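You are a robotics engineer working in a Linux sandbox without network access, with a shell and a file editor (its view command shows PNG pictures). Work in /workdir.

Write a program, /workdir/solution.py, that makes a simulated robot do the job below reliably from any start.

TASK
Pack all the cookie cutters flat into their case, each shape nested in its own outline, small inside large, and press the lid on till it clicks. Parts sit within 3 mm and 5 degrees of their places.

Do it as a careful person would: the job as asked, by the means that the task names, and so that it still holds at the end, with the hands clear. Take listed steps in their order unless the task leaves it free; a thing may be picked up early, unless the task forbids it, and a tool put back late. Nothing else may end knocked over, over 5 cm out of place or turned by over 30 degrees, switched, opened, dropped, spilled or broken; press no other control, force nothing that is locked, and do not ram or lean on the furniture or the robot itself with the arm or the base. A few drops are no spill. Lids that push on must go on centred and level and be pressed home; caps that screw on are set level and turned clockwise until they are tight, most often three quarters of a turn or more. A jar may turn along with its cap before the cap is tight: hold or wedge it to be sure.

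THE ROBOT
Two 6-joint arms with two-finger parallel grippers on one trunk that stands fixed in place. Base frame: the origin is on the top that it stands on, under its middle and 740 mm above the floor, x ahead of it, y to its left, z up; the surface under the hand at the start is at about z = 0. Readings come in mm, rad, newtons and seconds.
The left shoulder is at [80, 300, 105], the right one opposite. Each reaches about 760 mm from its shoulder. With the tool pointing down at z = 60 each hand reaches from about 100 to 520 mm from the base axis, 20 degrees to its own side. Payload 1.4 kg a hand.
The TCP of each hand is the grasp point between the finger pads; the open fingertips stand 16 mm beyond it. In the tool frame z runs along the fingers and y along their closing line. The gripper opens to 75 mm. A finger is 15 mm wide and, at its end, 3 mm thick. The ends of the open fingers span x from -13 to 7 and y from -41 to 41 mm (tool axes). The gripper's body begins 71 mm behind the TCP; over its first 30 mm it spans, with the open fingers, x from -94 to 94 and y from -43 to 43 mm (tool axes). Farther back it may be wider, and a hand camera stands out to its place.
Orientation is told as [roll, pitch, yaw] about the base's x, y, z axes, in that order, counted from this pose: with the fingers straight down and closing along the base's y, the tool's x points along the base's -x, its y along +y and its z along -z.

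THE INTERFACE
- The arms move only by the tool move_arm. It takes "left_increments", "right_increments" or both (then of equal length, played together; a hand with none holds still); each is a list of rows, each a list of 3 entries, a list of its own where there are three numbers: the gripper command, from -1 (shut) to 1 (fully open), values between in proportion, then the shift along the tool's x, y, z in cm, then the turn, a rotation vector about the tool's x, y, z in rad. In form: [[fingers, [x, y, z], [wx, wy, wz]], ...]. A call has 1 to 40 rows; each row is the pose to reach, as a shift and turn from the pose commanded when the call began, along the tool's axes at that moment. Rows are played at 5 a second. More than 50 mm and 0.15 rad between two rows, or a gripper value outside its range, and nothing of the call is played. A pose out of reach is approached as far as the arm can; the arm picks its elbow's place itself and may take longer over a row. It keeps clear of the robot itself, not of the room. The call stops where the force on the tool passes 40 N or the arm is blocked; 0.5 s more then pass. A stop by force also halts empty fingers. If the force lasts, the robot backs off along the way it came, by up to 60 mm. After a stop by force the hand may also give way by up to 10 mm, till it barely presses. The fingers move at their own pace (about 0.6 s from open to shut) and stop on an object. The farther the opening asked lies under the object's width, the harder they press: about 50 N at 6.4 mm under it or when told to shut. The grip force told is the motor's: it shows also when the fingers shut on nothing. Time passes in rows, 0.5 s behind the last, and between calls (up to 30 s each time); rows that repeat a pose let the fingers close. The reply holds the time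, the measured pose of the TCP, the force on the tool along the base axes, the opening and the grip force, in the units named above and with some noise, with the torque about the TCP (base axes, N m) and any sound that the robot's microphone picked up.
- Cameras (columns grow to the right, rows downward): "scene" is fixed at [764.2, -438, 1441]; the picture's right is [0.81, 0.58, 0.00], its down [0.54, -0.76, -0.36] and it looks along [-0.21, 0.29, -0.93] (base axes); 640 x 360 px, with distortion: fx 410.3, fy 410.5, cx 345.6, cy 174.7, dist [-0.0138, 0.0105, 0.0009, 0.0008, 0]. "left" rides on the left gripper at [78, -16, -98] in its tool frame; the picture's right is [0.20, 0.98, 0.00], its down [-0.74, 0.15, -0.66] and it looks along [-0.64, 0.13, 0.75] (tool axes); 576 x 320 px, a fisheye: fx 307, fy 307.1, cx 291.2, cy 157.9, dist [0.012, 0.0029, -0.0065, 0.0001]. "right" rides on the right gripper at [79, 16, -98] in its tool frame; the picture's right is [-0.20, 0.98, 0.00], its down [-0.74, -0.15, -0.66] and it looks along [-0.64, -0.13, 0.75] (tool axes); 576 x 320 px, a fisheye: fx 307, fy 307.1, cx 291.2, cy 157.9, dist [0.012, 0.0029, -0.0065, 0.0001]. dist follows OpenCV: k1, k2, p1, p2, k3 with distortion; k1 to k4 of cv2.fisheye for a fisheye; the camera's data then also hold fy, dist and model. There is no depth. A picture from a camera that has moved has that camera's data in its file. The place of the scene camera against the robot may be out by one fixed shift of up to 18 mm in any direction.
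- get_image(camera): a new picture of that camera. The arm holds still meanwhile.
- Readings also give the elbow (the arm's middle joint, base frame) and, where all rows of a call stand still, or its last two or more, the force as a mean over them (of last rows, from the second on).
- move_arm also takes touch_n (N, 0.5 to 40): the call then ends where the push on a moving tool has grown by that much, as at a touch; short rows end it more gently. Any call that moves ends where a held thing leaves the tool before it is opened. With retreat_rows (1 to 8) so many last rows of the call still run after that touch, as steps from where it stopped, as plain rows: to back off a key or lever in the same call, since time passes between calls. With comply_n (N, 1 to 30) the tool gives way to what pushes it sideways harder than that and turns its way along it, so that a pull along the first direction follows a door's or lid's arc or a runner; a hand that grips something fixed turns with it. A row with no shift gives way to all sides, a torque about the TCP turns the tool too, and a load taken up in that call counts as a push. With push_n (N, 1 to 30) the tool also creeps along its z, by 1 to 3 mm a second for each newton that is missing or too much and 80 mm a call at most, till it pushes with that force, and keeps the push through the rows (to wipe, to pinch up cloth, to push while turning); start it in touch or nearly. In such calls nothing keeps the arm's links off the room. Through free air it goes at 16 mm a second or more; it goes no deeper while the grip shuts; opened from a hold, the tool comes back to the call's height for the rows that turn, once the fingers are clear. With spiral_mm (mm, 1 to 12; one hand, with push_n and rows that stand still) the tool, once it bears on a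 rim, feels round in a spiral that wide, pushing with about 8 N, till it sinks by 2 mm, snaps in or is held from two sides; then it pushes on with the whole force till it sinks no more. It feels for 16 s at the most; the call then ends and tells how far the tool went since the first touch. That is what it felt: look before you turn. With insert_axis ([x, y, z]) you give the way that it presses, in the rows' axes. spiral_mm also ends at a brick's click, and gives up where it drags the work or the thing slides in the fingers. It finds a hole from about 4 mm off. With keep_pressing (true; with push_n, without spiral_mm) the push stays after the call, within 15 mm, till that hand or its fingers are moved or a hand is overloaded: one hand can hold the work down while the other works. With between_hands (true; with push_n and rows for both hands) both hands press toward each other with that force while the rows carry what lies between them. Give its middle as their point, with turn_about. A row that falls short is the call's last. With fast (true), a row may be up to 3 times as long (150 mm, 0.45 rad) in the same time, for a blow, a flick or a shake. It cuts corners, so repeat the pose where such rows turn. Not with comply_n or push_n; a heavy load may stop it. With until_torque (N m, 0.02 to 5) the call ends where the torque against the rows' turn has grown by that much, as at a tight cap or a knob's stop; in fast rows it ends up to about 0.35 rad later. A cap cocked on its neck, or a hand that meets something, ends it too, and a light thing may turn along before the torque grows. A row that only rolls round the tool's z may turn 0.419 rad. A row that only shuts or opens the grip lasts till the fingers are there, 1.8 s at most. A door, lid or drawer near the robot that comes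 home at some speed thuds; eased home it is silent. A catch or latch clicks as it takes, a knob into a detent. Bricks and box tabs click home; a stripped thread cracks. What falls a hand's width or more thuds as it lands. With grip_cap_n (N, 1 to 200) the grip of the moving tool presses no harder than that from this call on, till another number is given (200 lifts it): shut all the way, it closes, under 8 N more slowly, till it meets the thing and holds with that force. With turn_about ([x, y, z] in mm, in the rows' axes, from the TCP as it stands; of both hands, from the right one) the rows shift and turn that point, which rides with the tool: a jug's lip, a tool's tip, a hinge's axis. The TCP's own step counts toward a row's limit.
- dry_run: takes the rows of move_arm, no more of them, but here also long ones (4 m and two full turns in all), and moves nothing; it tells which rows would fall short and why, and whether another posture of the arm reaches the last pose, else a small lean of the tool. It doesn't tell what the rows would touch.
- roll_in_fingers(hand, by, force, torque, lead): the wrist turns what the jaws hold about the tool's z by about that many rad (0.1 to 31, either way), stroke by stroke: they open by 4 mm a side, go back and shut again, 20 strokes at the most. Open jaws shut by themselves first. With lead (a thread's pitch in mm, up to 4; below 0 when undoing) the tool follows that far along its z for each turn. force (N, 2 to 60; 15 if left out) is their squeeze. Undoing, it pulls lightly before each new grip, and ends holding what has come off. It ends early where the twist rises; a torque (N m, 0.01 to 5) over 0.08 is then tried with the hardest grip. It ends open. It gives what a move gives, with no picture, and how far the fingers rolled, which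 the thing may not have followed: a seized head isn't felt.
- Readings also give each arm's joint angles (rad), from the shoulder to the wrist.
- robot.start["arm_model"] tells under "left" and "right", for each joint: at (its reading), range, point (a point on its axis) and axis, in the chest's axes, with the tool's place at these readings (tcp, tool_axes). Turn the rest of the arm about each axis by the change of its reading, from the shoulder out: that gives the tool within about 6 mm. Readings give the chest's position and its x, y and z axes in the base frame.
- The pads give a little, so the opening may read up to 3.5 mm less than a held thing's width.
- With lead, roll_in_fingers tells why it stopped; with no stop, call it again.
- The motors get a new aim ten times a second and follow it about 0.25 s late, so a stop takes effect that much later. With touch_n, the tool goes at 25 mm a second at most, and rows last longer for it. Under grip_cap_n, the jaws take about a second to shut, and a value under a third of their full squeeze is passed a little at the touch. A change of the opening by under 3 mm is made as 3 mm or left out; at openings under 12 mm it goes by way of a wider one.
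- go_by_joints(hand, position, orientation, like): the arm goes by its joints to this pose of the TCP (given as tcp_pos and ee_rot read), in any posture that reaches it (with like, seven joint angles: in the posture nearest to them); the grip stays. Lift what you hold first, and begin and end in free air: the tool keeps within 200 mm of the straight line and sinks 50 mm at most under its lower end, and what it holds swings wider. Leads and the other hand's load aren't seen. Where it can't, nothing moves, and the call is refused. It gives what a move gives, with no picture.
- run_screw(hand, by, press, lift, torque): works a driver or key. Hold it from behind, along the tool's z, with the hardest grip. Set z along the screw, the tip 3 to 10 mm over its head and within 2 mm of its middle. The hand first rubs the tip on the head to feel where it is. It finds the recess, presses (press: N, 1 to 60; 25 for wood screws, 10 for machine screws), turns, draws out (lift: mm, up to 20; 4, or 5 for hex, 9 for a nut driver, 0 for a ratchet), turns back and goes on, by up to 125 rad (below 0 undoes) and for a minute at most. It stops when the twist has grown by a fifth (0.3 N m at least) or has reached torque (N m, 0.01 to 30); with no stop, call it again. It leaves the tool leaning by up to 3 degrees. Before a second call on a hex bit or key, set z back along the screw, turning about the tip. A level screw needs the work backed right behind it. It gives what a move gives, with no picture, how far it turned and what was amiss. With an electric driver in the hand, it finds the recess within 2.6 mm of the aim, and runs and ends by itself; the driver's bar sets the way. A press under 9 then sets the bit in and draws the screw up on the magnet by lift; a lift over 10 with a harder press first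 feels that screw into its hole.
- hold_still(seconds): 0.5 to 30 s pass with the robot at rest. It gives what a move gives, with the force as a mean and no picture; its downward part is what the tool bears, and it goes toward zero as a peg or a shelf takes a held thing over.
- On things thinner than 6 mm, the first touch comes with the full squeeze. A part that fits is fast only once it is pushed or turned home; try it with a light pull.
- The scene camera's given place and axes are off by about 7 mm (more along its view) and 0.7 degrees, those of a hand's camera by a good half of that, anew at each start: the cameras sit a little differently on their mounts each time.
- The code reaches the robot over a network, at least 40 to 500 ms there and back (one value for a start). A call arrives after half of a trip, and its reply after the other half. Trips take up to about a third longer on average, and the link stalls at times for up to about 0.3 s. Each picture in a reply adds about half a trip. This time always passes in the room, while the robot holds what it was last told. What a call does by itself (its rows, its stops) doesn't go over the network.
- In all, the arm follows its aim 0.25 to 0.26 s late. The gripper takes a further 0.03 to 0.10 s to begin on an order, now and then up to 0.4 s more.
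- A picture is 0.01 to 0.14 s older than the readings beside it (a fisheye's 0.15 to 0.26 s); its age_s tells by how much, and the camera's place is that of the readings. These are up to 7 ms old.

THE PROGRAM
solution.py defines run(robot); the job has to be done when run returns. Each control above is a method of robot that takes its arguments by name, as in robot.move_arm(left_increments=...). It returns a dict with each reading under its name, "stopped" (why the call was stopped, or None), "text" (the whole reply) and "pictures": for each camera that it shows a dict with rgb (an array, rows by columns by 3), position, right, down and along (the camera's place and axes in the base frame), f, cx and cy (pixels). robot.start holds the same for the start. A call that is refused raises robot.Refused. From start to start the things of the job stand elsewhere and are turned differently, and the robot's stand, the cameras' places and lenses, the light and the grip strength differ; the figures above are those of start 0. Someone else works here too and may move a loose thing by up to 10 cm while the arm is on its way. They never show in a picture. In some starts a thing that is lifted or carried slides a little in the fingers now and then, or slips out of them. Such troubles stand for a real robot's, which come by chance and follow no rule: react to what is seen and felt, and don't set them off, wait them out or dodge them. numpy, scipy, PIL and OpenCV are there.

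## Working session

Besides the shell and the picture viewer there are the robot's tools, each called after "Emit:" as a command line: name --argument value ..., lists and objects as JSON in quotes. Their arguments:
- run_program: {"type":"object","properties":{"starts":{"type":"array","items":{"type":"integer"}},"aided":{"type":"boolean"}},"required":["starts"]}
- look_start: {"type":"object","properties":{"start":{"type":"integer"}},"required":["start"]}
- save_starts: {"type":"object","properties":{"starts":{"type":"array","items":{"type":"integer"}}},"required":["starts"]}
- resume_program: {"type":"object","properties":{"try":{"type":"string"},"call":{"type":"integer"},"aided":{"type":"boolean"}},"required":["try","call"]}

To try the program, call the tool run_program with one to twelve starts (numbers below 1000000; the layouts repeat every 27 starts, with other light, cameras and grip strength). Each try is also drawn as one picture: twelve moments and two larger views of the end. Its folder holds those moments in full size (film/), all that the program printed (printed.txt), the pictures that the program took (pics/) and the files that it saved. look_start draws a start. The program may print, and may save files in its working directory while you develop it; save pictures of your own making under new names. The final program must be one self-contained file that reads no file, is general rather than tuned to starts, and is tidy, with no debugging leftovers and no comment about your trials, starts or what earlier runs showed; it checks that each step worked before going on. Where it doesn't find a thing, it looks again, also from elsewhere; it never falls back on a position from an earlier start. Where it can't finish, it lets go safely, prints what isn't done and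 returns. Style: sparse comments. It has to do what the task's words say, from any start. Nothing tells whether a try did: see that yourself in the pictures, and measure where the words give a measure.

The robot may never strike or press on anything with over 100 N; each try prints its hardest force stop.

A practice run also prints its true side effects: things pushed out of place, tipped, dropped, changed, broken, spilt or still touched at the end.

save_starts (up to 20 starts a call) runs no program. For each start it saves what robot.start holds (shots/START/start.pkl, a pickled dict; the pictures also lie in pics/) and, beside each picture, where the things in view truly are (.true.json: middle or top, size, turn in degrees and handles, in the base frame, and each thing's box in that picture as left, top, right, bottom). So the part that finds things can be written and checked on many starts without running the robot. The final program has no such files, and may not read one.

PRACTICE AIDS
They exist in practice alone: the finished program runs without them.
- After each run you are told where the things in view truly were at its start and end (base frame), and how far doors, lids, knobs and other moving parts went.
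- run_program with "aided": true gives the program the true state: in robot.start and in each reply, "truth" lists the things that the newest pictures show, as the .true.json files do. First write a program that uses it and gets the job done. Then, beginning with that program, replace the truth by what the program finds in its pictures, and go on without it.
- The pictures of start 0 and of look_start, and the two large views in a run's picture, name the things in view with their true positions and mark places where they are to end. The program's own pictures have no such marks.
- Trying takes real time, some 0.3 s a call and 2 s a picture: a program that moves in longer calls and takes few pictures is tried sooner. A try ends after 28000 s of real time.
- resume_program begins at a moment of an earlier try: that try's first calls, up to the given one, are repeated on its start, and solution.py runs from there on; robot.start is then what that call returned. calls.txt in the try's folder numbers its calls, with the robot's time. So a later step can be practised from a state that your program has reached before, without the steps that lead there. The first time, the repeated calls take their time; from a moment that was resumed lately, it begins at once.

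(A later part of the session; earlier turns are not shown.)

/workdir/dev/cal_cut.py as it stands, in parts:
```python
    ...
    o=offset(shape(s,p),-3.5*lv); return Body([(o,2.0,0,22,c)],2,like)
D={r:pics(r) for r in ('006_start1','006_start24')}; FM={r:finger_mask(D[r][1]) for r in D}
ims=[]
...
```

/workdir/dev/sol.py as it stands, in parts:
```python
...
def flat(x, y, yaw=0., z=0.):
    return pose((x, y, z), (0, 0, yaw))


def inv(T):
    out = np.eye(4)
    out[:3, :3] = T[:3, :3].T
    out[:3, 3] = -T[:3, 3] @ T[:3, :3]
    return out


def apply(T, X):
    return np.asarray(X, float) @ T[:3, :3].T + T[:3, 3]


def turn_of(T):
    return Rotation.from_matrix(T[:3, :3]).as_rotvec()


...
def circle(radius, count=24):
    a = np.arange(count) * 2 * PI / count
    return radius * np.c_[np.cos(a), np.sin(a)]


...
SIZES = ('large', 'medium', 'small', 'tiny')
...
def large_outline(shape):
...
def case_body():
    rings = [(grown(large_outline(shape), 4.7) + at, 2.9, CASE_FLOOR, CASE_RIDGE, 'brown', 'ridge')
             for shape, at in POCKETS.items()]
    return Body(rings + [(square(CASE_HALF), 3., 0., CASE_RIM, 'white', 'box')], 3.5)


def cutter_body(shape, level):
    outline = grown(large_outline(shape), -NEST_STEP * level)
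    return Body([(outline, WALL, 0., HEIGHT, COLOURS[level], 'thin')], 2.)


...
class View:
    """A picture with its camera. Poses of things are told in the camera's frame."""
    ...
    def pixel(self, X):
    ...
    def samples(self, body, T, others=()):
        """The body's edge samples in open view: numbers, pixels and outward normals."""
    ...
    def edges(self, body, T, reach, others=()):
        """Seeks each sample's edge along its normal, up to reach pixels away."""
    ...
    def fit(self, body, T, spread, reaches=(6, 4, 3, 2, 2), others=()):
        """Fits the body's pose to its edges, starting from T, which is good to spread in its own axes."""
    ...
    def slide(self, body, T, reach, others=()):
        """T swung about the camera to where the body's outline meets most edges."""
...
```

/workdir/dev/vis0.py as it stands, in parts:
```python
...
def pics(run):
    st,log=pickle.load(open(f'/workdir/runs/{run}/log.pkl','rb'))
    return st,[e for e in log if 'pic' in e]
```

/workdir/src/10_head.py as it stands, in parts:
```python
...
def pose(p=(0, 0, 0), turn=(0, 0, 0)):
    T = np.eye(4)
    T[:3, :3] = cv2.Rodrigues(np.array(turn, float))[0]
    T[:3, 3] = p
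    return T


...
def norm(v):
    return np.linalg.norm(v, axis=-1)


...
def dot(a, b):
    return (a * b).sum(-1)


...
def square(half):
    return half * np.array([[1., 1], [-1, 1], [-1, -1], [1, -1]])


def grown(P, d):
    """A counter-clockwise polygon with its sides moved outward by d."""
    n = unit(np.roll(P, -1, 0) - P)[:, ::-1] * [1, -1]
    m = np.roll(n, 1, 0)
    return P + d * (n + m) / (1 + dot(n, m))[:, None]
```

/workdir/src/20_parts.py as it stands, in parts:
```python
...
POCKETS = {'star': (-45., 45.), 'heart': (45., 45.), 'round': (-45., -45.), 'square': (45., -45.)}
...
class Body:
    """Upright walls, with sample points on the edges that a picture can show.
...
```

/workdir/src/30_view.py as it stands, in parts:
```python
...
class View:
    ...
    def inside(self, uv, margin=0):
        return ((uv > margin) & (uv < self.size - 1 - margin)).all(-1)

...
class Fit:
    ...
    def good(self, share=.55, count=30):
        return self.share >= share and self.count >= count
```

View /tmp/a.png

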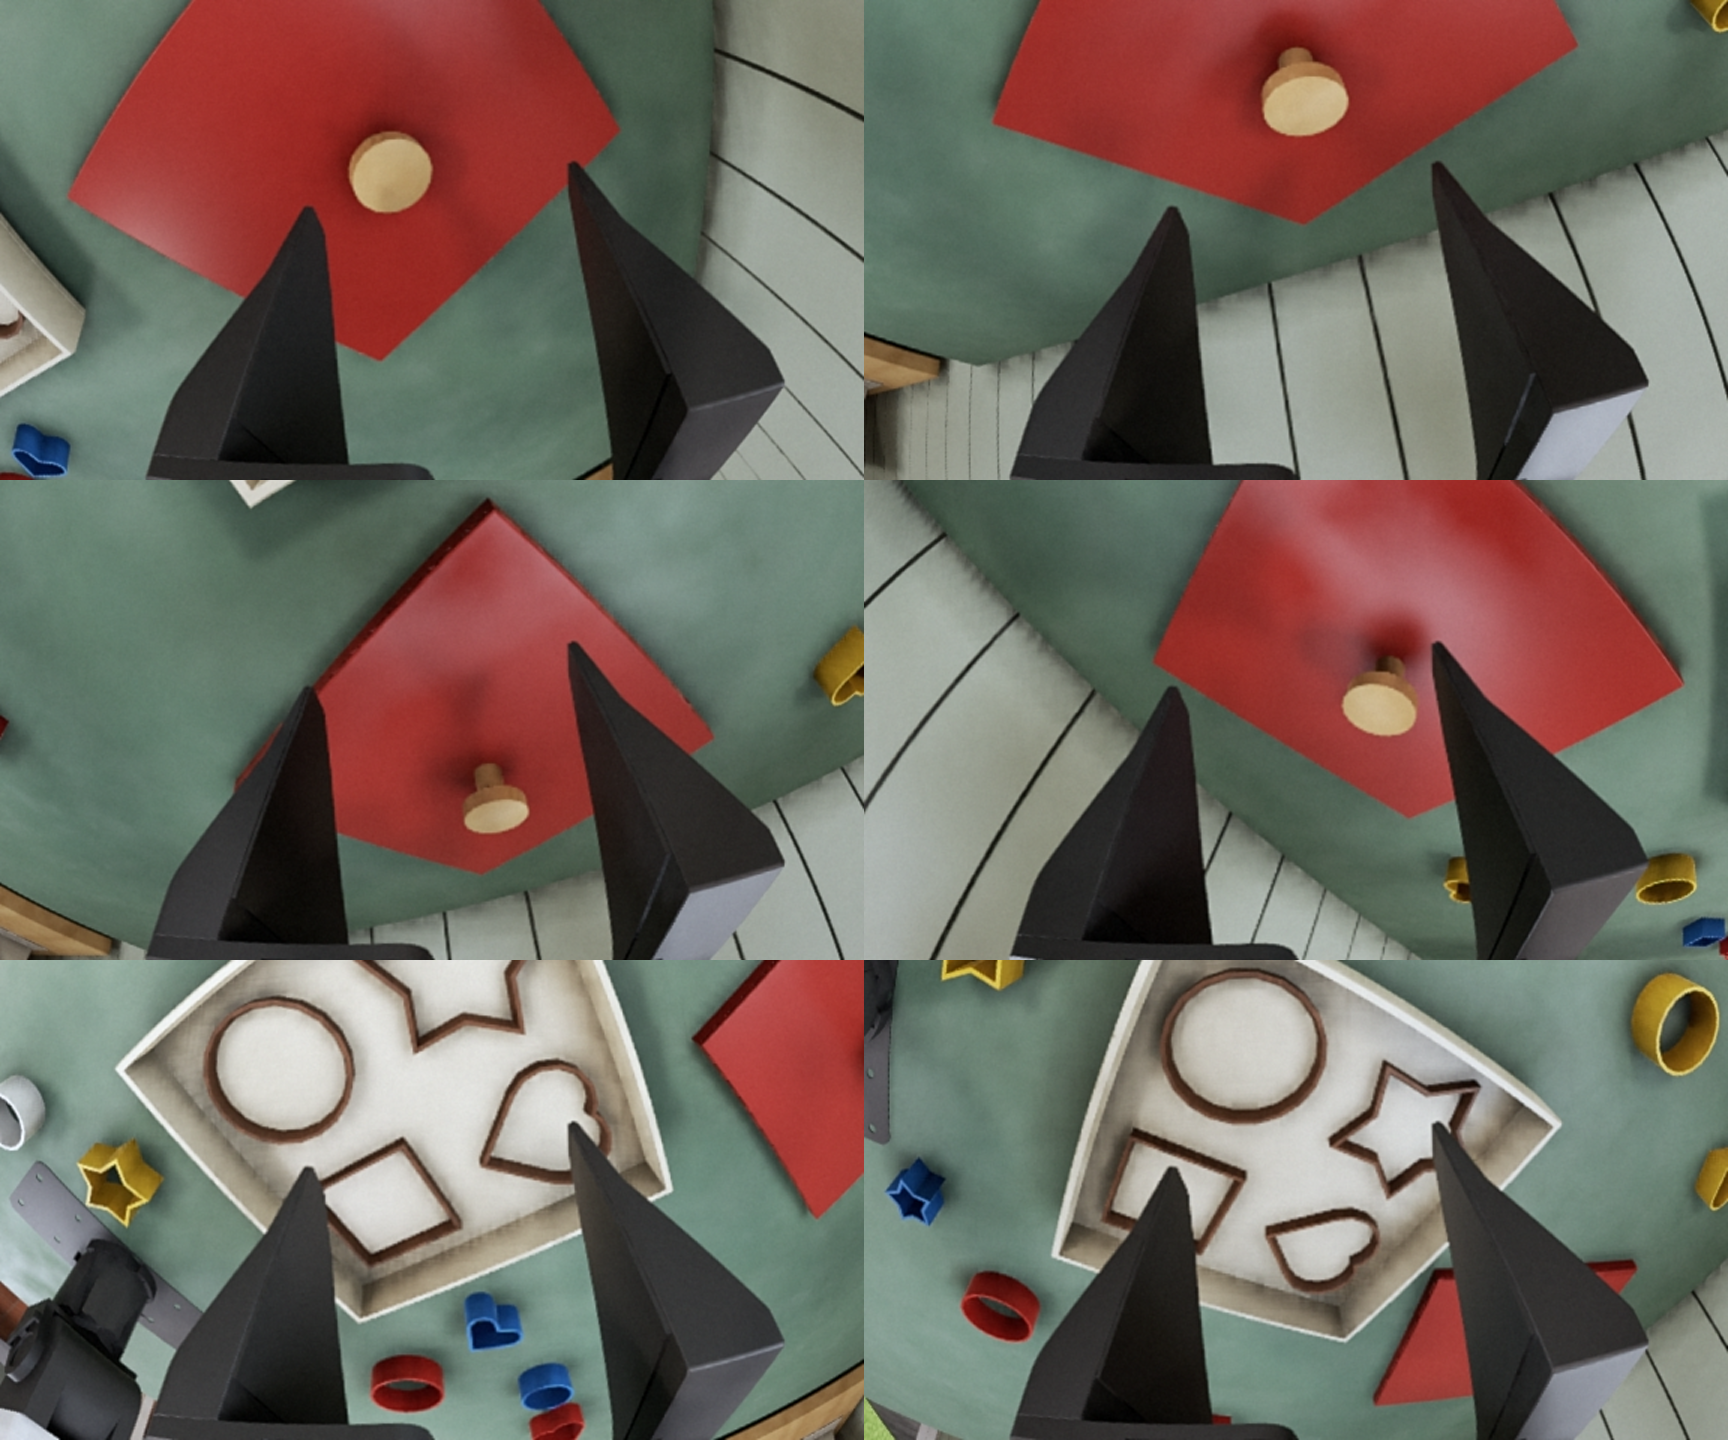

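```bash
cd /workdir/dev; cat > tv.py <<'EOF'
from sol import *
import pickle
np.set_printoptions(precision=2,suppress=True,linewidth=200)
def pics(run):
    st,log=pickle.load(open(f'/workdir/runs/{run}/log.pkl','rb'))
    return st,[e for e in log if 'pic' in e]
def finger_mask(P):
    im=np.array([p['pic']['rgb'] for p in P]).astype(float); m=(np.percentile(im.max(3),85,axis=0)<85)&(np.median(im.max(3)-im.min(3),axis=0)<16)
    return cv2.dilate(m.astype(np.uint8),np.ones((9,9),np.uint8)).astype(np.float32)
def canvas(v,sc=3): return cv2.resize(v.rgb[...,::-1].clip(0,255).astype(np.uint8),None,fx=sc,fy=sc,interpolation=cv2.INTER_CUBIC)
def dots(im,uv,col,sc=3,r=14):
    for p in uv: cv2.circle(im,tuple(int(x) for x in((p+.5)*sc*16-8)),r,col,-1,cv2.LINE_AA,4)
    return im
def draw(v,body,T,others=(),sc=3,im=None,reach=2):
    if im is None: im=canvas(v,sc)
    dots(im,v.samples(body,T,others)[1],(255,255,0),sc); 
    if reach: dots(im,v.edges(body,T,reach,others)[1],(255,0,255),sc,10)
    return im
def crop(im,c,h,sc=3):
    u=(np.array(c)*sc).astype(int); im=cv2.copyMakeBorder(im,2000,2000,2000,2000,0); return im[u[1]+2000-h:u[1]+2000+h,u[0]+2000-h:u[0]+2000+h].copy()
def grid(ims,n,out='/tmp/a.png'):
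    ims=list(ims)
    while len(ims)%n: ims.append(ims[0]*0)
    cv2.imwrite(out,np.vstack([np.hstack(ims[i:i+n]) for i in range(0,len(ims),n)]))
def true_pose(t): return flat(*t['centre'][:2],np.radians(t['yaw']))
EOF
cat > t_vis.py <<'EOF'
from tv import *
import time
print(large_outline('star')); print(large_outline('heart'))
ims=[]
for run in ('006_start1','006_start24'):
    st,P=pics(run); fm=finger_mask(P); out=[]
    for k,e in enumerate(P):
        if 'lid' in e['tag']: continue
        v=View(e['pic']); v.blocked=fm
        t=[x for x in e['truth']+st['truth'] if x['name']==e['tag']][0]
        w=e['tag'].split(); b=case_body() if w[0]=='cookie' else cutter_body(w[1],SIZES.index(w[0]))
        t0=time.time(); T=inv(v.told)@true_pose(t); T=v.slide(b,T,40); f=v.fit(b,T,[15,15,15,.1,.1,.1],(8,8,6,4,3,2,2))
        cam=true_pose(t)@inv(f.place)
        print(k,e['tag'],round(f.share,2),f.count,round(time.time()-t0,2),cam[:3,3]-v.told[:3,3],np.degrees(turn_of(cam@inv(v.told))),np.sqrt(np.diag(np.linalg.inv(f.information)))*[1,1,1,57,57,57])
        out.append((e,f.place,f.information,f.share,t))
        if k%3==1 and w[0]!='cookie': ims.append(crop(draw(v,b,f.place),v.pixel(apply(f.place,[0,0,11])),180))
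    pickle.dump((st,out),open(f'/tmp/fits_{run}.pkl','wb'))
grid(ims,5)
EOF
python3 t_vis.py
```

```text
[[ -0.    32.  ]
 [-11.1   15.27]
 [-30.43   9.89]
 [-17.96  -5.83]
 [-18.81 -25.89]
 [ -0.   -18.88]
 [ 18.81 -25.89]
 [ 17.96  -5.83]
 [ 30.43   9.89]
 [ 11.1   15.27]]
[[  0.   -27.15]
 [ 24.6   -2.55]
 [ 28.72   4.  ]
 [ 29.59  11.7 ]
 [ 27.03  19.01]
 [ 21.56  24.48]
 [ 14.25  27.04]
 [  6.55  26.17]
 [ -0.    22.05]
 [ -6.55  26.17]
 [-14.25  27.04]
 [-21.56  24.48]
 [-27.03  19.01]
 [-29.59  11.7 ]
 [-28.72   4.  ]
 [-24.6   -2.55]]
0 large heart cutter 0.97 147 0.03 [ -5.84 -17.72   4.28] [-1.36 -4.31 -2.46] [0.16 0.07 0.25 0.21 0.18 0.2 ]
1 large heart cutter 0.97 147 0.03 [ -5.38 -13.29  -8.37] [-1.26 -4.73 -2.83] [0.07 0.14 0.2  0.17 0.21 0.19]
2 large heart cutter 0.74 99 0.03 [ -5.12 -21.54  -5.  ] [ 2.29 -1.45 -1.2 ] [0.27 0.09 0.31 0.27 0.21 0.3 ]
3 large round cutter 0.96 143 0.03 [-10.03  -7.65   4.68] [-1.36 -4.62  4.41] [0.08 0.13 0.22 0.19 0.2  1.1 ]
4 large round cutter 0.97 144 0.03 [ -7.78 -14.15  -7.96] [-1.18 -4.89  0.19] [0.13 0.08 0.2  0.18 0.17 1.07]
5 large round cutter 0.54 67 0.03 [-10.54 -11.42  -9.41] [-0.56 -5.04 -1.81] [0.12 0.27 0.39 0.23 0.28 1.56]
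6 small round cutter 0.94 95 0.02 [-10.9   -8.43   5.62] [-0.75 -4.55  4.59] [0.11 0.19 0.33 0.24 0.28 1.72]
7 small round cutter 0.95 97 0.02 [ -9.29 -14.64  -7.93] [-0.78 -4.9   1.57] [0.2  0.11 0.29 0.26 0.23 1.77]
8 small round cutter 0.94 93 0.02 [ -9.49  -9.49 -10.73] [ 0.31 -4.38 -2.85] [0.17 0.23 0.3  0.23 0.25 2.09]
9 large square cutter 1.0 194 0.04 [ -6.37 -17.59   5.39] [-0.22 -4.78 -1.85] [0.09 0.08 0.2  0.17 0.16 0.12]
10 large square cutter 0.99 191 0.04 [ -2.39 -13.66  -6.89] [ 0.49 -4.93 -1.89] [0.09 0.12 0.17 0.13 0.15 0.12]
11 large square cutter 0.89 153 0.04 [ -6.96 -10.61 -12.39] [ 0.91 -4.49 -2.14] [0.21 0.09 0.21 0.18 0.13 0.15]
12 small heart cutter 1.0 38 0.02 [  1.74 -10.5    4.6 ] [ 0.4  -3.78 -1.75] [0.3  0.5  0.7  0.72 0.85 1.06]
13 small heart cutter 0.57 66 0.03 [ 25.79 -18.86   8.8 ] [ 6.72  6.26 -2.65] [0.19 0.14 0.61 0.34 0.37 0.29]
14 small heart cutter 0.92 90 0.02 [-7.1  -7.74 -9.42] [ 1.87 -4.35 -2.78] [0.15 0.13 0.32 0.25 0.25 0.25]
19 cookie cutter case 0.75 360 0.09 [ -0.42 -10.64   3.56] [ 2.66 -3.88 -2.57] [0.05 0.04 0.09 0.09 0.07 0.04]
20 cookie cutter case 0.74 406 0.1 [ 0.53 -4.58 -2.84] [ 3.51 -3.15 -2.72] [0.05 0.04 0.09 0.07 0.06 0.04]
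21 cookie cutter case 0.75 344 0.09 [ -1.24  -0.19 -10.01] [ 3.08 -2.79 -2.41] [0.04 0.07 0.07 0.06 0.09 0.05]
22 cookie cutter case 0.79 425 0.1 [ -1.46  -0.06 -10.05] [ 3.02 -2.97 -2.27] [0.04 0.06 0.08 0.05 0.08 0.04]
23 cookie cutter case 0.75 409 0.1 [ -5.48   0.05 -13.71] [ 2.47 -3.16 -2.39] [0.06 0.07 0.11 0.06 0.07 0.04]
24 cookie cutter case 0.75 326 0.08 [-10.44  -2.9   -9.57] [ 2.42 -3.07 -2.75] [0.08 0.04 0.07 0.1  0.06 0.05]
25 cookie cutter case 0.68 283 0.09 [-0.25 -7.89  0.86] [ 2.72 -3.86 -2.29] [0.06 0.04 0.08 0.07 0.06 0.04]
26 cookie cutter case 0.7 225 0.06 [ -1.78  -1.64 -10.66] [ 2.92 -3.08 -2.73] [0.08 0.06 0.08 0.09 0.08 0.06]
27 cookie cutter case 0.71 302 0.08 [ -9.05  -1.82 -12.37] [ 2.67 -2.6  -2.77] [0.06 0.05 0.07 0.07 0.06 0.04]
28 cookie cutter case 0.7 368 0.09 [ 0.91 -6.26  0.92] [ 3.39 -3.05 -2.37] [0.04 0.04 0.05 0.08 0.05 0.03]
29 cookie cutter case 0.68 301 0.08 [ -2.31   0.74 -10.64] [ 3.29 -2.21 -2.83] [0.04 0.07 0.07 0.05 0.06 0.04]
30 cookie cutter case 0.71 214 0.07 [ -9.86  -1.73 -12.96] [ 3.48 -1.71 -2.62] [0.06 0.08 0.09 0.08 0.09 0.06]
31 cookie cutter case 0.64 241 0.09 [-1.24 -8.5   0.82] [ 2.43 -4.34 -2.08] [0.07 0.04 0.08 0.08 0.07 0.04]
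32 cookie cutter case 0.76 369 0.09 [ -2.02  -1.51 -10.5 ] [ 3.13 -2.96 -2.68] [0.04 0.05 0.05 0.04 0.07 0.04]
33 cookie cutter case 0.69 301 0.08 [ -8.65  -0.23 -12.01] [ 2.89 -2.36 -3.04] [0.06 0.05 0.09 0.08 0.06 0.05]
34 cookie cutter case 0.72 224 0.06 [-1.5  -9.93  1.07] [ 1.73 -4.67 -2.09] [0.06 0.07 0.09 0.09 0.09 0.05]
35 cookie cutter case 0.77 301 0.08 [-0.35 -3.54 -9.97] [ 2.29 -3.37 -2.81] [0.06 0.06 0.09 0.07 0.07 0.05]
36 cookie cutter case 0.71 360 0.09 [ -7.69  -2.53 -12.11] [ 2.45 -2.83 -2.74] [0.05 0.04 0.07 0.07 0.05 0.03]
37 medium heart cutter 0.96 118 0.03 [-5.94 -9.13  5.32] [ 3.84 -3.01 -0.38] [0.15 0.19 0.32 0.25 0.23 0.24]
38 medium heart cutter 0.98 115 0.03 [-6.03 -2.92 -4.77] [ 4.23 -2.65 -0.82] [0.12 0.29 0.23 0.19 0.21 0.27]
39 medium heart cutter 0.99 105 0.03 [ -5.01  -6.64 -11.16] [ 4.45 -1.23 -0.85] [0.26 0.1  0.19 0.25 0.18 0.32]
40 medium round cutter 0.96 130 0.03 [-5.71 -5.33  1.19] [ 3.43 -2.38  0.41] [0.07 0.16 0.21 0.19 0.21 1.34]
41 medium round cutter 0.97 129 0.03 [ -3.05 -12.41  -9.37] [ 4.01 -1.69  3.54] [0.2  0.08 0.24 0.23 0.19 1.44]
42 medium round cutter 0.98 130 0.03 [ -5.62  -5.26 -11.52] [ 3.7  -1.2  -0.44] [0.07 0.19 0.21 0.17 0.21 1.37]
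43 small square cutter 0.87 115 0.03 [-1.96  1.12  0.65] [ 3.63 -0.08 -2.7 ] [0.15 0.23 0.32 0.2  0.43 0.27]
44 small square cutter 0.93 125 0.03 [-10.02   3.01 -10.51] [ 4.04 -0.02 -2.57] [0.23 0.11 0.26 0.22 0.2  0.22]
45 small square cutter 0.9 122 0.03 [-11.67  -3.66 -14.06] [ 4.02  0.6  -2.81] [0.14 0.15 0.21 0.19 0.22 0.2 ]
46 medium square cutter 0.97 149 0.03 [-4.41  4.53 -0.45] [ 3.3  -0.01 -2.85] [0.09 0.2  0.25 0.16 0.24 0.18]
47 medium square cutter 0.98 158 0.03 [-11.8    4.   -10.35] [ 3.96 -0.19 -3.14] [0.18 0.08 0.22 0.19 0.17 0.16]
48 medium square cutter 0.39 64 0.03 [ 3.49 16.12 -0.53] [-4.23  4.46  1.36] [0.15 0.31 0.46 0.2  0.38 0.26]
0 medium star cutter 0.96 126 0.03 [-7.93  6.6   2.46] [-1.01 -1.73  2.31] [0.22 0.08 0.34 0.26 0.23 0.17]
1 medium star cutter 0.97 126 0.03 [-12.95   0.49  -2.53] [-0.97 -1.91  1.65] [0.08 0.26 0.34 0.23 0.26 0.18]
2 medium star cutter 0.91 114 0.03 [-8.52 -7.04 -2.86] [-0.4  -1.81  1.78] [0.27 0.11 0.37 0.3  0.25 0.21]
3 medium square cutter 0.99 162 0.03 [-7.05  3.09  2.69] [-0.76 -1.44  1.12] [0.13 0.11 0.24 0.19 0.18 0.16]
4 medium square cutter 0.98 157 0.03 [-10.6   -2.65  -1.97] [-0.51 -2.02  0.85] [0.17 0.14 0.23 0.19 0.17 0.18]
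5 medium square cutter 0.96 154 0.03 [-5.35 -8.25 -2.18] [ 0.27 -1.92  1.  ] [0.09 0.18 0.21 0.15 0.19 0.16]
6 tiny round cutter 0.99 97 0.02 [-3.7   2.71  3.68] [-0.86 -1.55 -0.25] [0.09 0.23 0.31 0.23 0.27 2.22]
7 tiny round cutter 0.98 95 0.02 [-7.01  4.24 -1.61] [-0.67 -2.46 -2.53] [0.29 0.13 0.31 0.28 0.23 2.46]
8 tiny round cutter 0.93 89 0.02 [-10.39  -5.79  -0.22] [ 0.52 -2.87 -1.17] [0.18 0.29 0.4  0.28 0.3  2.49]
9 small square cutter 0.9 126 0.03 [-6.54  2.19  5.83] [ 0.24 -1.7   1.16] [0.09 0.2  0.29 0.21 0.24 0.21]
10 small square cutter 0.96 134 0.03 [-10.01  -4.19  -0.91] [ 0.16 -2.62  1.2 ] [0.24 0.07 0.3  0.23 0.22 0.21]
11 small square cutter 0.93 119 0.03 [-2.48 -7.23 -0.22] [ 0.62 -2.14  1.15] [0.1  0.25 0.3  0.2  0.3  0.22]
12 medium heart cutter 0.98 118 0.03 [-9.55  3.7   5.34] [-0.73 -1.72  1.66] [0.22 0.1  0.33 0.27 0.23 0.26]
13 medium heart cutter 0.98 117 0.03 [-11.94  -5.69   0.24] [-0.01 -2.56  1.62] [0.17 0.22 0.29 0.21 0.25 0.25]
14 medium heart cutter 0.97 116 0.03 [-3.32 -8.91  1.32] [ 0.63 -2.14  1.38] [0.17 0.19 0.27 0.2  0.23 0.23]
15 medium round cutter 0.98 132 0.03 [-2.59  3.73  5.5 ] [-0.2  -1.84 -1.22] [0.17 0.1  0.24 0.22 0.2  1.32]
16 medium round cutter 0.95 127 0.03 [-8.69 -2.39  1.04] [ 0.42 -2.48  0.41] [0.12 0.18 0.27 0.2  0.23 1.49]
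17 medium round cutter 0.96 128 0.03 [-4.64 -4.34  2.06] [ 0.88 -2.04 -1.1 ] [0.16 0.14 0.24 0.21 0.21 1.37]
18 large star cutter 0.99 168 0.03 [-10.39  -2.71   3.68] [-0.2  -1.67  1.48] [0.09 0.18 0.28 0.19 0.21 0.12]
19 large star cutter 0.96 151 0.03 [-6.67 -8.72  0.21] [-0.05 -1.39  1.38] [0.25 0.06 0.17 0.16 0.15 0.14]
20 large star cutter 0.97 154 0.03 [-1.17 -7.38  3.71] [ 0.24 -1.54  1.45] [0.13 0.21 0.28 0.19 0.2  0.12]
21 cookie cutter case 0.73 367 0.09 [-8.33  5.25  4.18] [ 0.43 -2.31  1.81] [0.04 0.06 0.09 0.07 0.08 0.04]
22 cookie cutter case 0.78 410 0.09 [-7.47 -0.52  0.21] [ 0.89 -1.83  1.22] [0.06 0.04 0.08 0.1  0.05 0.05]
23 cookie cutter case 0.75 389 0.09 [-5.89 -3.66 -2.59] [ 0.67 -1.9   1.76] [0.05 0.05 0.09 0.07 0.07 0.04]
24 cookie cutter case 0.82 439 0.09 [-4.72 -2.85 -3.03] [ 0.41 -1.93  1.7 ] [0.06 0.06 0.11 0.08 0.07 0.04]
25 cookie cutter case 0.76 390 0.09 [-1.66 -3.62 -2.64] [ 0.41 -1.89  1.69] [0.04 0.06 0.07 0.05 0.1  0.05]
26 cookie cutter case 0.8 396 0.09 [ 1.94 -0.18  0.29] [ 0.77 -1.95  1.32] [0.05 0.05 0.09 0.07 0.07 0.04]
27 cookie cutter case 0.65 289 0.08 [-9.75  3.44  2.81] [ 0.53 -2.37  1.82] [0.05 0.06 0.09 0.07 0.07 0.04]
28 cookie cutter case 0.74 260 0.07 [-6.62 -3.64 -2.43] [ 0.56 -2.13  1.41] [0.06 0.1  0.09 0.09 0.08 0.07]
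29 cookie cutter case 0.7 262 0.07 [ 1.15 -2.26 -0.86] [ 0.87 -2.03  1.31] [0.06 0.06 0.09 0.07 0.08 0.06]
30 cookie cutter case 0.68 332 0.08 [-8.9   2.51  2.03] [ 0.74 -2.08  1.76] [0.05 0.05 0.09 0.08 0.05 0.04]
31 cookie cutter case 0.67 320 0.09 [-4.15 -4.   -2.21] [ 1.06 -1.61  1.32] [0.06 0.05 0.09 0.07 0.08 0.04]
32 cookie cutter case 0.8 255 0.06 [ 1.75  1.29 -1.22] [ 1.01 -1.59  1.34] [0.08 0.09 0.1  0.09 0.09 0.07]
33 cookie cutter case 0.67 289 0.08 [-8.56  3.4   1.81] [ 0.21 -2.15  1.92] [0.06 0.06 0.09 0.07 0.08 0.05]
34 cookie cutter case 0.7 358 0.09 [-5.18 -3.66 -2.99] [ 0.72 -1.84  1.36] [0.05 0.05 0.09 0.06 0.06 0.03]
35 cookie cutter case 0.69 329 0.08 [ 2.07 -0.64 -0.96] [ 0.81 -1.63  1.43] [0.05 0.06 0.07 0.06 0.07 0.04]
36 cookie cutter case 0.68 240 0.07 [-6.56  3.53  2.26] [ 0.09 -1.8   1.49] [0.08 0.06 0.1  0.09 0.08 0.06]
37 cookie cutter case 0.66 257 0.07 [-7.21 -3.99 -2.99] [ 0.36 -2.22  1.41] [0.08 0.05 0.1  0.1  0.08 0.06]
38 cookie cutter case 0.74 353 0.09 [ 1.77 -2.99 -1.5 ] [ 0.49 -1.87  1.49] [0.05 0.06 0.09 0.05 0.08 0.05]
39 large heart cutter 0.97 146 0.03 [-8.38  3.47  4.62] [ 0.26 -1.85  1.33] [0.16 0.12 0.26 0.21 0.19 0.21]
40 large heart cutter 0.93 142 0.03 [-6.29 -4.22  1.24] [ 0.82 -2.16  1.25] [0.12 0.21 0.3  0.2  0.2  0.21]
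41 large heart cutter 0.89 134 0.03 [ 2.11 -2.93  2.61] [ 1.19 -1.64  1.29] [0.19 0.08 0.27 0.21 0.18 0.19]
42 large square cutter 0.96 189 0.03 [-8.49  2.76  1.34] [ 0.5  -1.5   1.02] [0.07 0.15 0.19 0.14 0.18 0.13]
43 large square cutter 0.99 193 0.03 [-3.88 -2.25 -1.24] [ 1.17 -1.52  0.91] [0.15 0.08 0.2  0.17 0.14 0.13]
44 large square cutter 0.98 192 0.03 [1.93 1.81 0.51] [ 1.3  -0.92  1.03] [0.08 0.12 0.19 0.15 0.16 0.12]
45 small star cutter 0.88 85 0.02 [-10.77   1.26   0.29] [ 0.61 -1.59  1.45] [0.39 0.11 0.52 0.34 0.41 0.27]
46 small star cutter 0.95 91 0.02 [-4.27 -1.43 -2.04] [ 0.83 -1.5   1.11] [0.16 0.36 0.5  0.35 0.35 0.28]
47 small star cutter 0.96 90 0.02 [-0.94  3.52  0.51] [ 1.05 -1.21  1.16] [0.29 0.17 0.49 0.35 0.34 0.27]
48 small heart cutter 0.81 88 0.02 [-12.48   5.75   0.95] [ 0.39 -1.62  1.7 ] [0.31 0.19 0.44 0.34 0.38 0.28]
49 small heart cutter 0.91 90 0.02 [-2.87 -3.28 -0.61] [ 1.5  -1.21  1.36] [0.22 0.27 0.45 0.32 0.3  0.32]
50 small heart cutter 0.89 86 0.02 [ 3.51  2.88 -0.76] [ 1.54 -0.57  1.1 ] [0.2  0.24 0.4  0.35 0.31 0.32]
51 large round cutter 0.91 133 0.03 [-7.39  7.27  0.25] [ 0.97 -1.09 -1.76] [0.13 0.16 0.24 0.2  0.2  1.2 ]
52 large round cutter 0.95 139 0.03 [ 1.44 -2.6  -1.62] [ 1.22 -0.68  3.49] [0.16 0.12 0.23 0.19 0.18 1.18]
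53 large round cutter 0.95 141 0.03 [ 0.58  6.84 -0.36] [ 0.96 -0.16  1.06] [0.09 0.14 0.21 0.18 0.19 1.12]
```

```bash
cd /workdir/dev; cat > t2.py <<'EOF'
from tv import *
st,out=pickle.load(open('/tmp/fits_006_start24.pkl','rb'))
fm=finger_mask([o[0] for o in out]); b=case_body()
O=[o for o in out if o[0]['tag'].startswith('cookie')]
ims=[]
for o in (O[1],):
    v=View(o[0]['pic']); v.blocked=fm; ims.append(draw(v,b,o[1]))
grid(ims,1)
EOF
python3 t2.py
```

```text
(no output)
```

View /tmp/a.png

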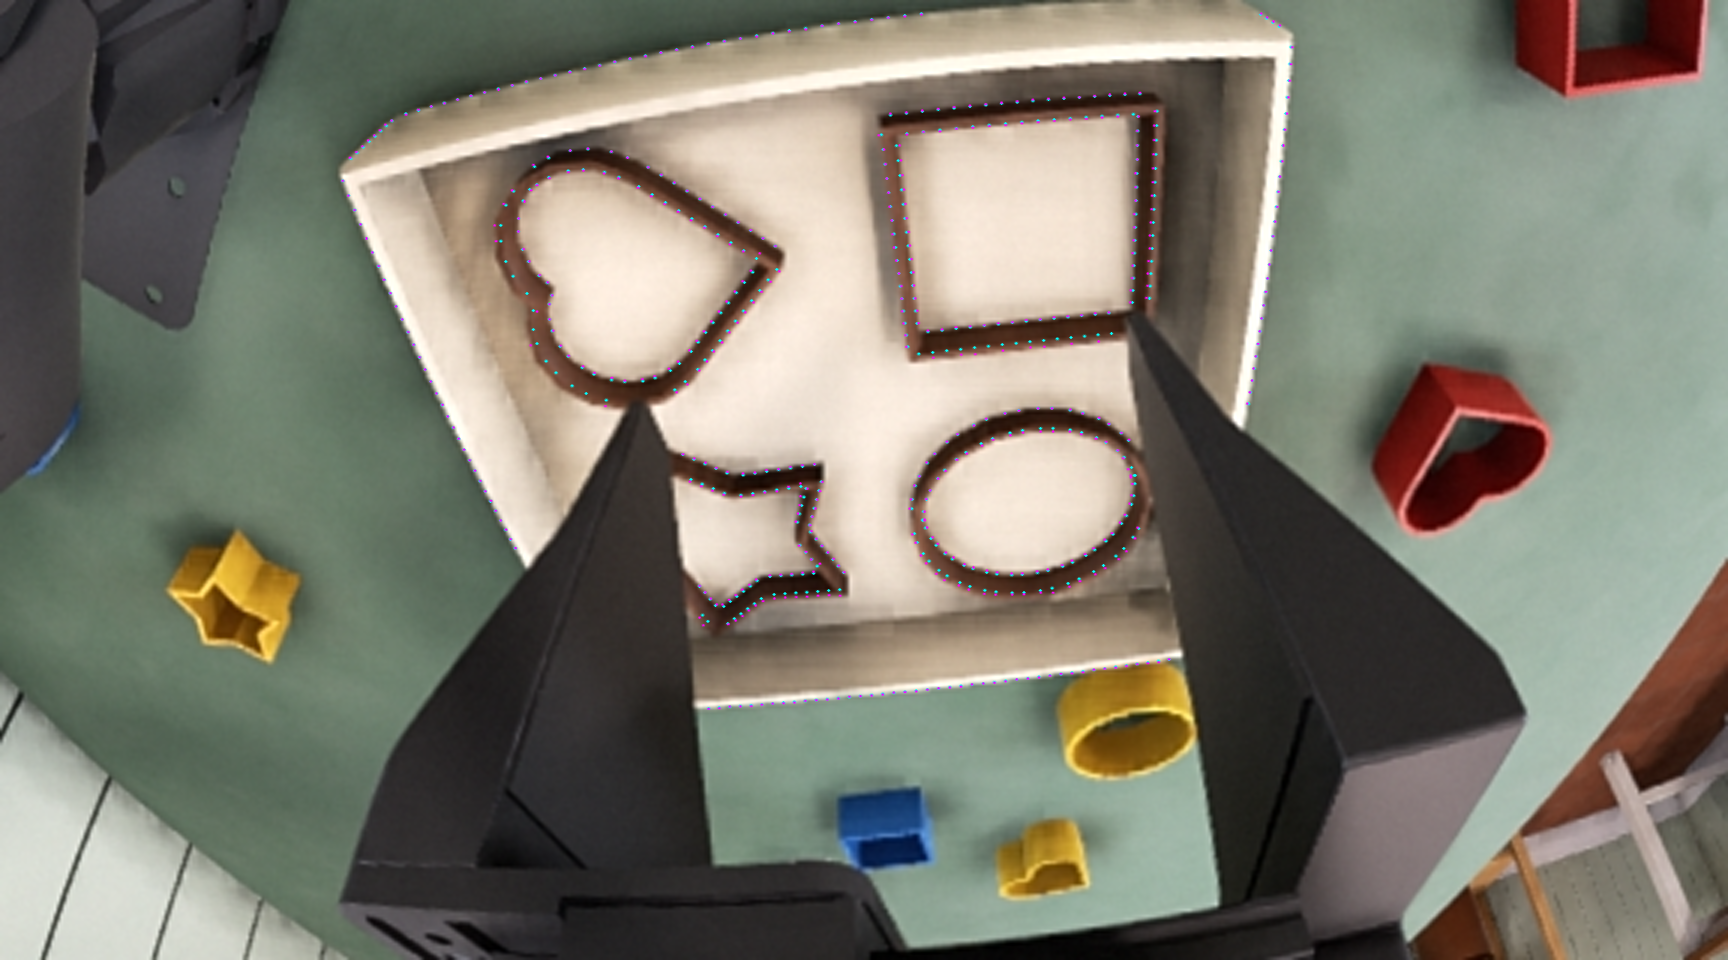

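```bash
cd /workdir/dev; cat > t3.py <<'EOF'
from tv import *
def rect(v,T,z,half,res,c=(0,0)):
    g=np.arange(-half,half,1/res); X=np.stack(np.meshgrid(g+c[0],-g+c[1]),-1); X=np.dstack([X,X[...,0]*0+z])
    uv=v.pixel(apply(T,X)).astype(np.float32)
    return cv2.remap(v.rgb,uv,None,cv2.INTER_CUBIC), (1-cv2.remap(v.blocked,uv,None,cv2.INTER_LINEAR))*v.inside(uv,2)
ims=[]
D={r:pickle.load(open(f'/tmp/fits_{r}.pkl','rb')) for r in ('006_start1','006_start24')}
def poly(im,P,half,res,c=(0,0)):
    for p in P: cv2.circle(im,(int((p[0]-c[0]+half)*res),int((half-p[1]+c[1])*res)),2,(255,255,0),-1)
for name in ('large heart cutter','large round cutter','large star cutter'):
    A=0;W=0
    for r,(st,out) in D.items():
        fm=finger_mask([o[0] for o in out])
        for o in out:
            if o[0]['tag']==name and o[3]>.85:
                v=View(o[0]['pic']); v.blocked=fm; a,w=rect(v,o[1],22,40,7); A=A+a*w[...,None]; W=W+w[...,None]
    im=(A/(W+1e-6)*1.3).clip(0,255).astype(np.uint8)[...,::-1].copy(); P=large_outline(name.split()[1]); poly(im,P,40,7); poly(im,grown(P,-2),40,7); ims.append(im)
for s in ('heart','round','star'):
    A=0;W=0
    for r,(st,out) in D.items():
        fm=finger_mask([o[0] for o in out])
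        for o in out:
            if o[0]['tag'].startswith('cookie'):
                v=View(o[0]['pic']); v.blocked=fm; a,w=rect(v,o[1],10,40,7,POCKETS[s]); A=A+a*w[...,None]; W=W+w[...,None]
    im=(A/(W+1e-6)).clip(0,255).astype(np.uint8)[...,::-1].copy(); P=grown(large_outline(s),4.7); poly(im,P,40,7); poly(im,grown(P,-2.9),40,7); ims.append(im)
grid(ims,3)
EOF
python3 t3.py
```

```text
(no output)
```

View /tmp/a.png

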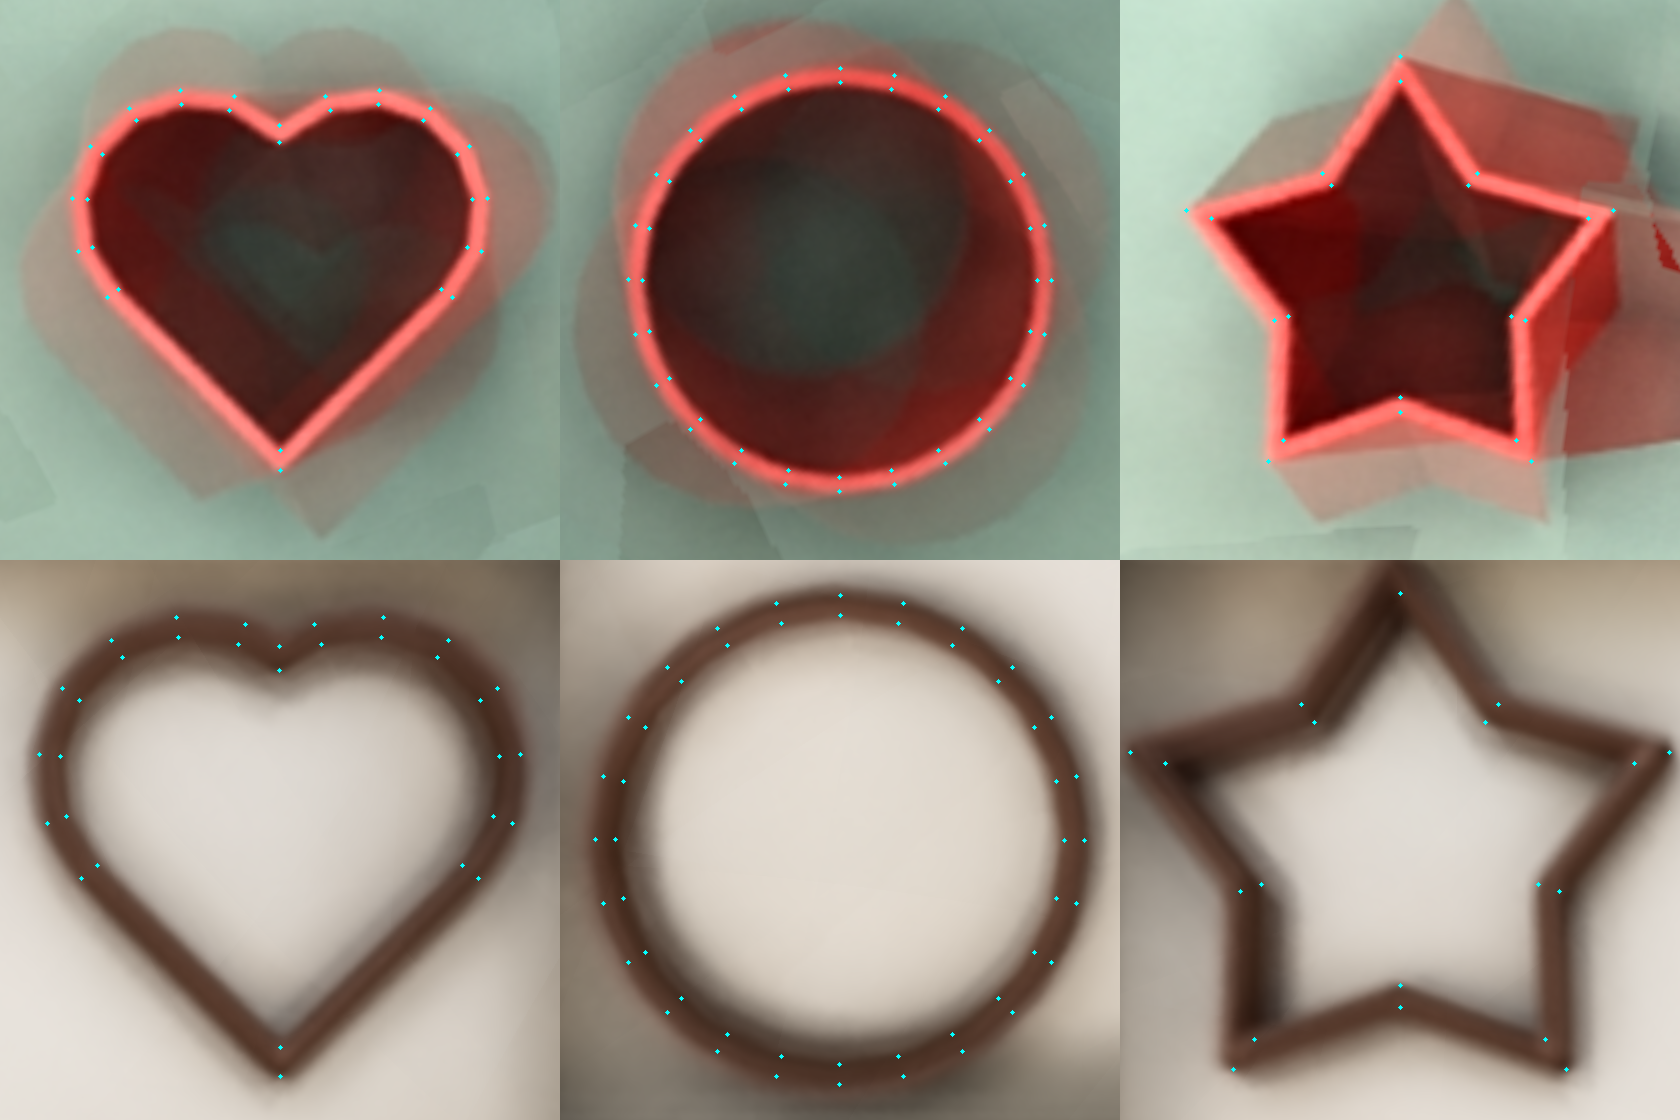

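```bash
cd /workdir/dev; cat > bundle.py <<'EOF'
from tv import *
def bundle(make,p,views,iters=6,reach=(3,2,2),bias=None,fixed=()):
    """views: list of [View,T,others]; make(p)->Body; bias(body)->dict name->per-sample indicator"""
    p=dict(p); keys=[k for k in p if k not in fixed]
    for it in range(iters):
        b=make(p); dP=[]; 
        for k in keys:
            if k.startswith('b_'): dP.append(None); continue
            q=dict(p); q[k]+=1e-4; dP.append((make(q).points-b.points)/1e-4)
        B=bias(b) if bias else {}
        H=np.eye(len(keys))*1e-2; g=np.zeros(len(keys)); keep=[]; allm=[]
        for w in views:
            v,T=w[0],w[1]; r=reach[min(it,len(reach)-1)]
            i,uv,n,cnt=v.edges(b,T,r,w[2] if len(w)>2 else ())
            P=b.points[i]; miss=dot(v.pixel(apply(T,P))-uv,n)
            G=(dot(v.pixel(apply(T,P+.01*np.eye(3)[:,None]))-uv,n)-miss).T/.01
            miss=miss+sum(p[k]*B[k][i] for k in B)
            J=np.c_[G,np.cross(P,G)]; A=np.array([B[k][i]*1. if d is None else dot(G,d[i]) for k,d in zip(keys,dP)]).T
            W=1/((r/5)**2+miss**2)/2
            Hp=(J.T*W)@J+np.diag([.01]*3+[100]*3); C=(J.T*W)@A; gp=J.T@(W*miss)
            H+=(A.T*W)@A-C.T@np.linalg.solve(Hp,C); g+=A.T@(W*miss)-C.T@np.linalg.solve(Hp,gp); keep.append((Hp,C,gp)); allm.append(miss)
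        d=-np.linalg.solve(H,g)
        for k,x in zip(keys,d): p[k]+=x
        for w,(Hp,C,gp) in zip(views,keep):
            e=-np.linalg.solve(Hp,gp+C@d); w[1]=w[1]@pose(e[:3],e[3:])
    m=np.concatenate(allm); print({k:round(float(x),2) for k,x in p.items()},'med',round(np.median(np.abs(m)),3),'in',round((np.abs(m)<.7).mean(),3)); print('   sd',np.sqrt(np.diag(np.linalg.inv(H))))
    return p
EOF
cat > t4.py <<'EOF'
from bundle import *
def make(p):
    rings=[(grown(large_outline(s),p['g'+s])+np.sign(at)*p['at']+[0,p['hy']*(s=='heart')],p['w'],p['z0'],p['z1'],'brown','ridge') for s,at in POCKETS.items()]
    return Body(rings+[(square(96),3.,0.,p['zr'],'white','box')],3.5)
P0=dict(gstar=5,gheart=5,ground=5,gsquare=5,at=45,hy=0,w=3,z0=5,z1=10,zr=31.5,b_r=0,b_c=0)
bias=lambda b:{'b_r':b.hue[:,0]<0,'b_c':b.hue[:,0]>0}
for r in ('006_start1','006_start24'):
    st,out=pickle.load(open(f'/tmp/fits_{r}.pkl','rb')); fm=finger_mask([o[0] for o in out]); V=[]
    for o in out:
        if o[0]['tag'].startswith('cookie'): v=View(o[0]['pic']); v.blocked=fm; V.append([v,o[1]])
    p=bundle(make,P0,V,10,bias=bias)
    b=make(p)
    # cutters in the same pictures
    R=[]
    for v,T in V:
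        cam=true_pose([t for t in st['truth'] if t['name'].startswith('cookie')][0])@inv(T)
        for t in out[-20][0]['truth']:
            w=t['name'].split()
            if w[0] not in SIZES: continue
            Tc=inv(cam)@true_pose(t)
            if norm(Tc[:3,3])>260: continue
            c=cutter_body(w[1],SIZES.index(w[0])); f=v.fit(c,Tc,[5,5,5,.003,.003,.03],others=[(b,T)])
            if f.good(.8,70): R.append((cam@f.place)[:3,3]-true_pose(t)[:3,3])
    print(np.array(R).T)
    k=[i for i,(v,T) in enumerate(V)][2]; grid([draw(V[k][0],b,V[k][1])],1)
EOF
python3 t4.py
```

```text
{'gstar': 5.03, 'gheart': 4.78, 'ground': 4.79, 'gsquare': 4.95, 'at': 45.27, 'hy': -0.07, 'w': 3.05, 'z0': 5.26, 'z1': 10.24, 'zr': 31.61, 'b_r': 0.45, 'b_c': 0.41} med 0.155 in 0.856
   sd [0.04 0.05 0.05 0.05 0.03 0.03 0.07 0.2  0.19 0.23 0.06 0.11]
[[ 1.07  0.95  0.75 -1.18 -1.87 -1.31]
 [-1.81 -2.87 -2.06 -1.97 -2.47 -2.42]
 [-1.52 -1.49 -1.65 -3.39 -3.59 -3.67]]
{'gstar': 5.12, 'gheart': 4.91, 'ground': 4.89, 'gsquare': 5.06, 'at': 45.22, 'hy': 0.07, 'w': 3.3, 'z0': 5.16, 'z1': 10.1, 'zr': 31.52, 'b_r': 0.29, 'b_c': 0.47} med 0.172 in 0.874
   sd [0.05 0.05 0.05 0.05 0.03 0.03 0.08 0.26 0.26 0.29 0.07 0.11]
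[[ 1.4   1.76  1.03  0.44  1.6 ]
 [-0.72  0.55  0.8   0.4  -0.76]
 [-2.87 -4.22 -1.01 -1.41 -3.16]]
```

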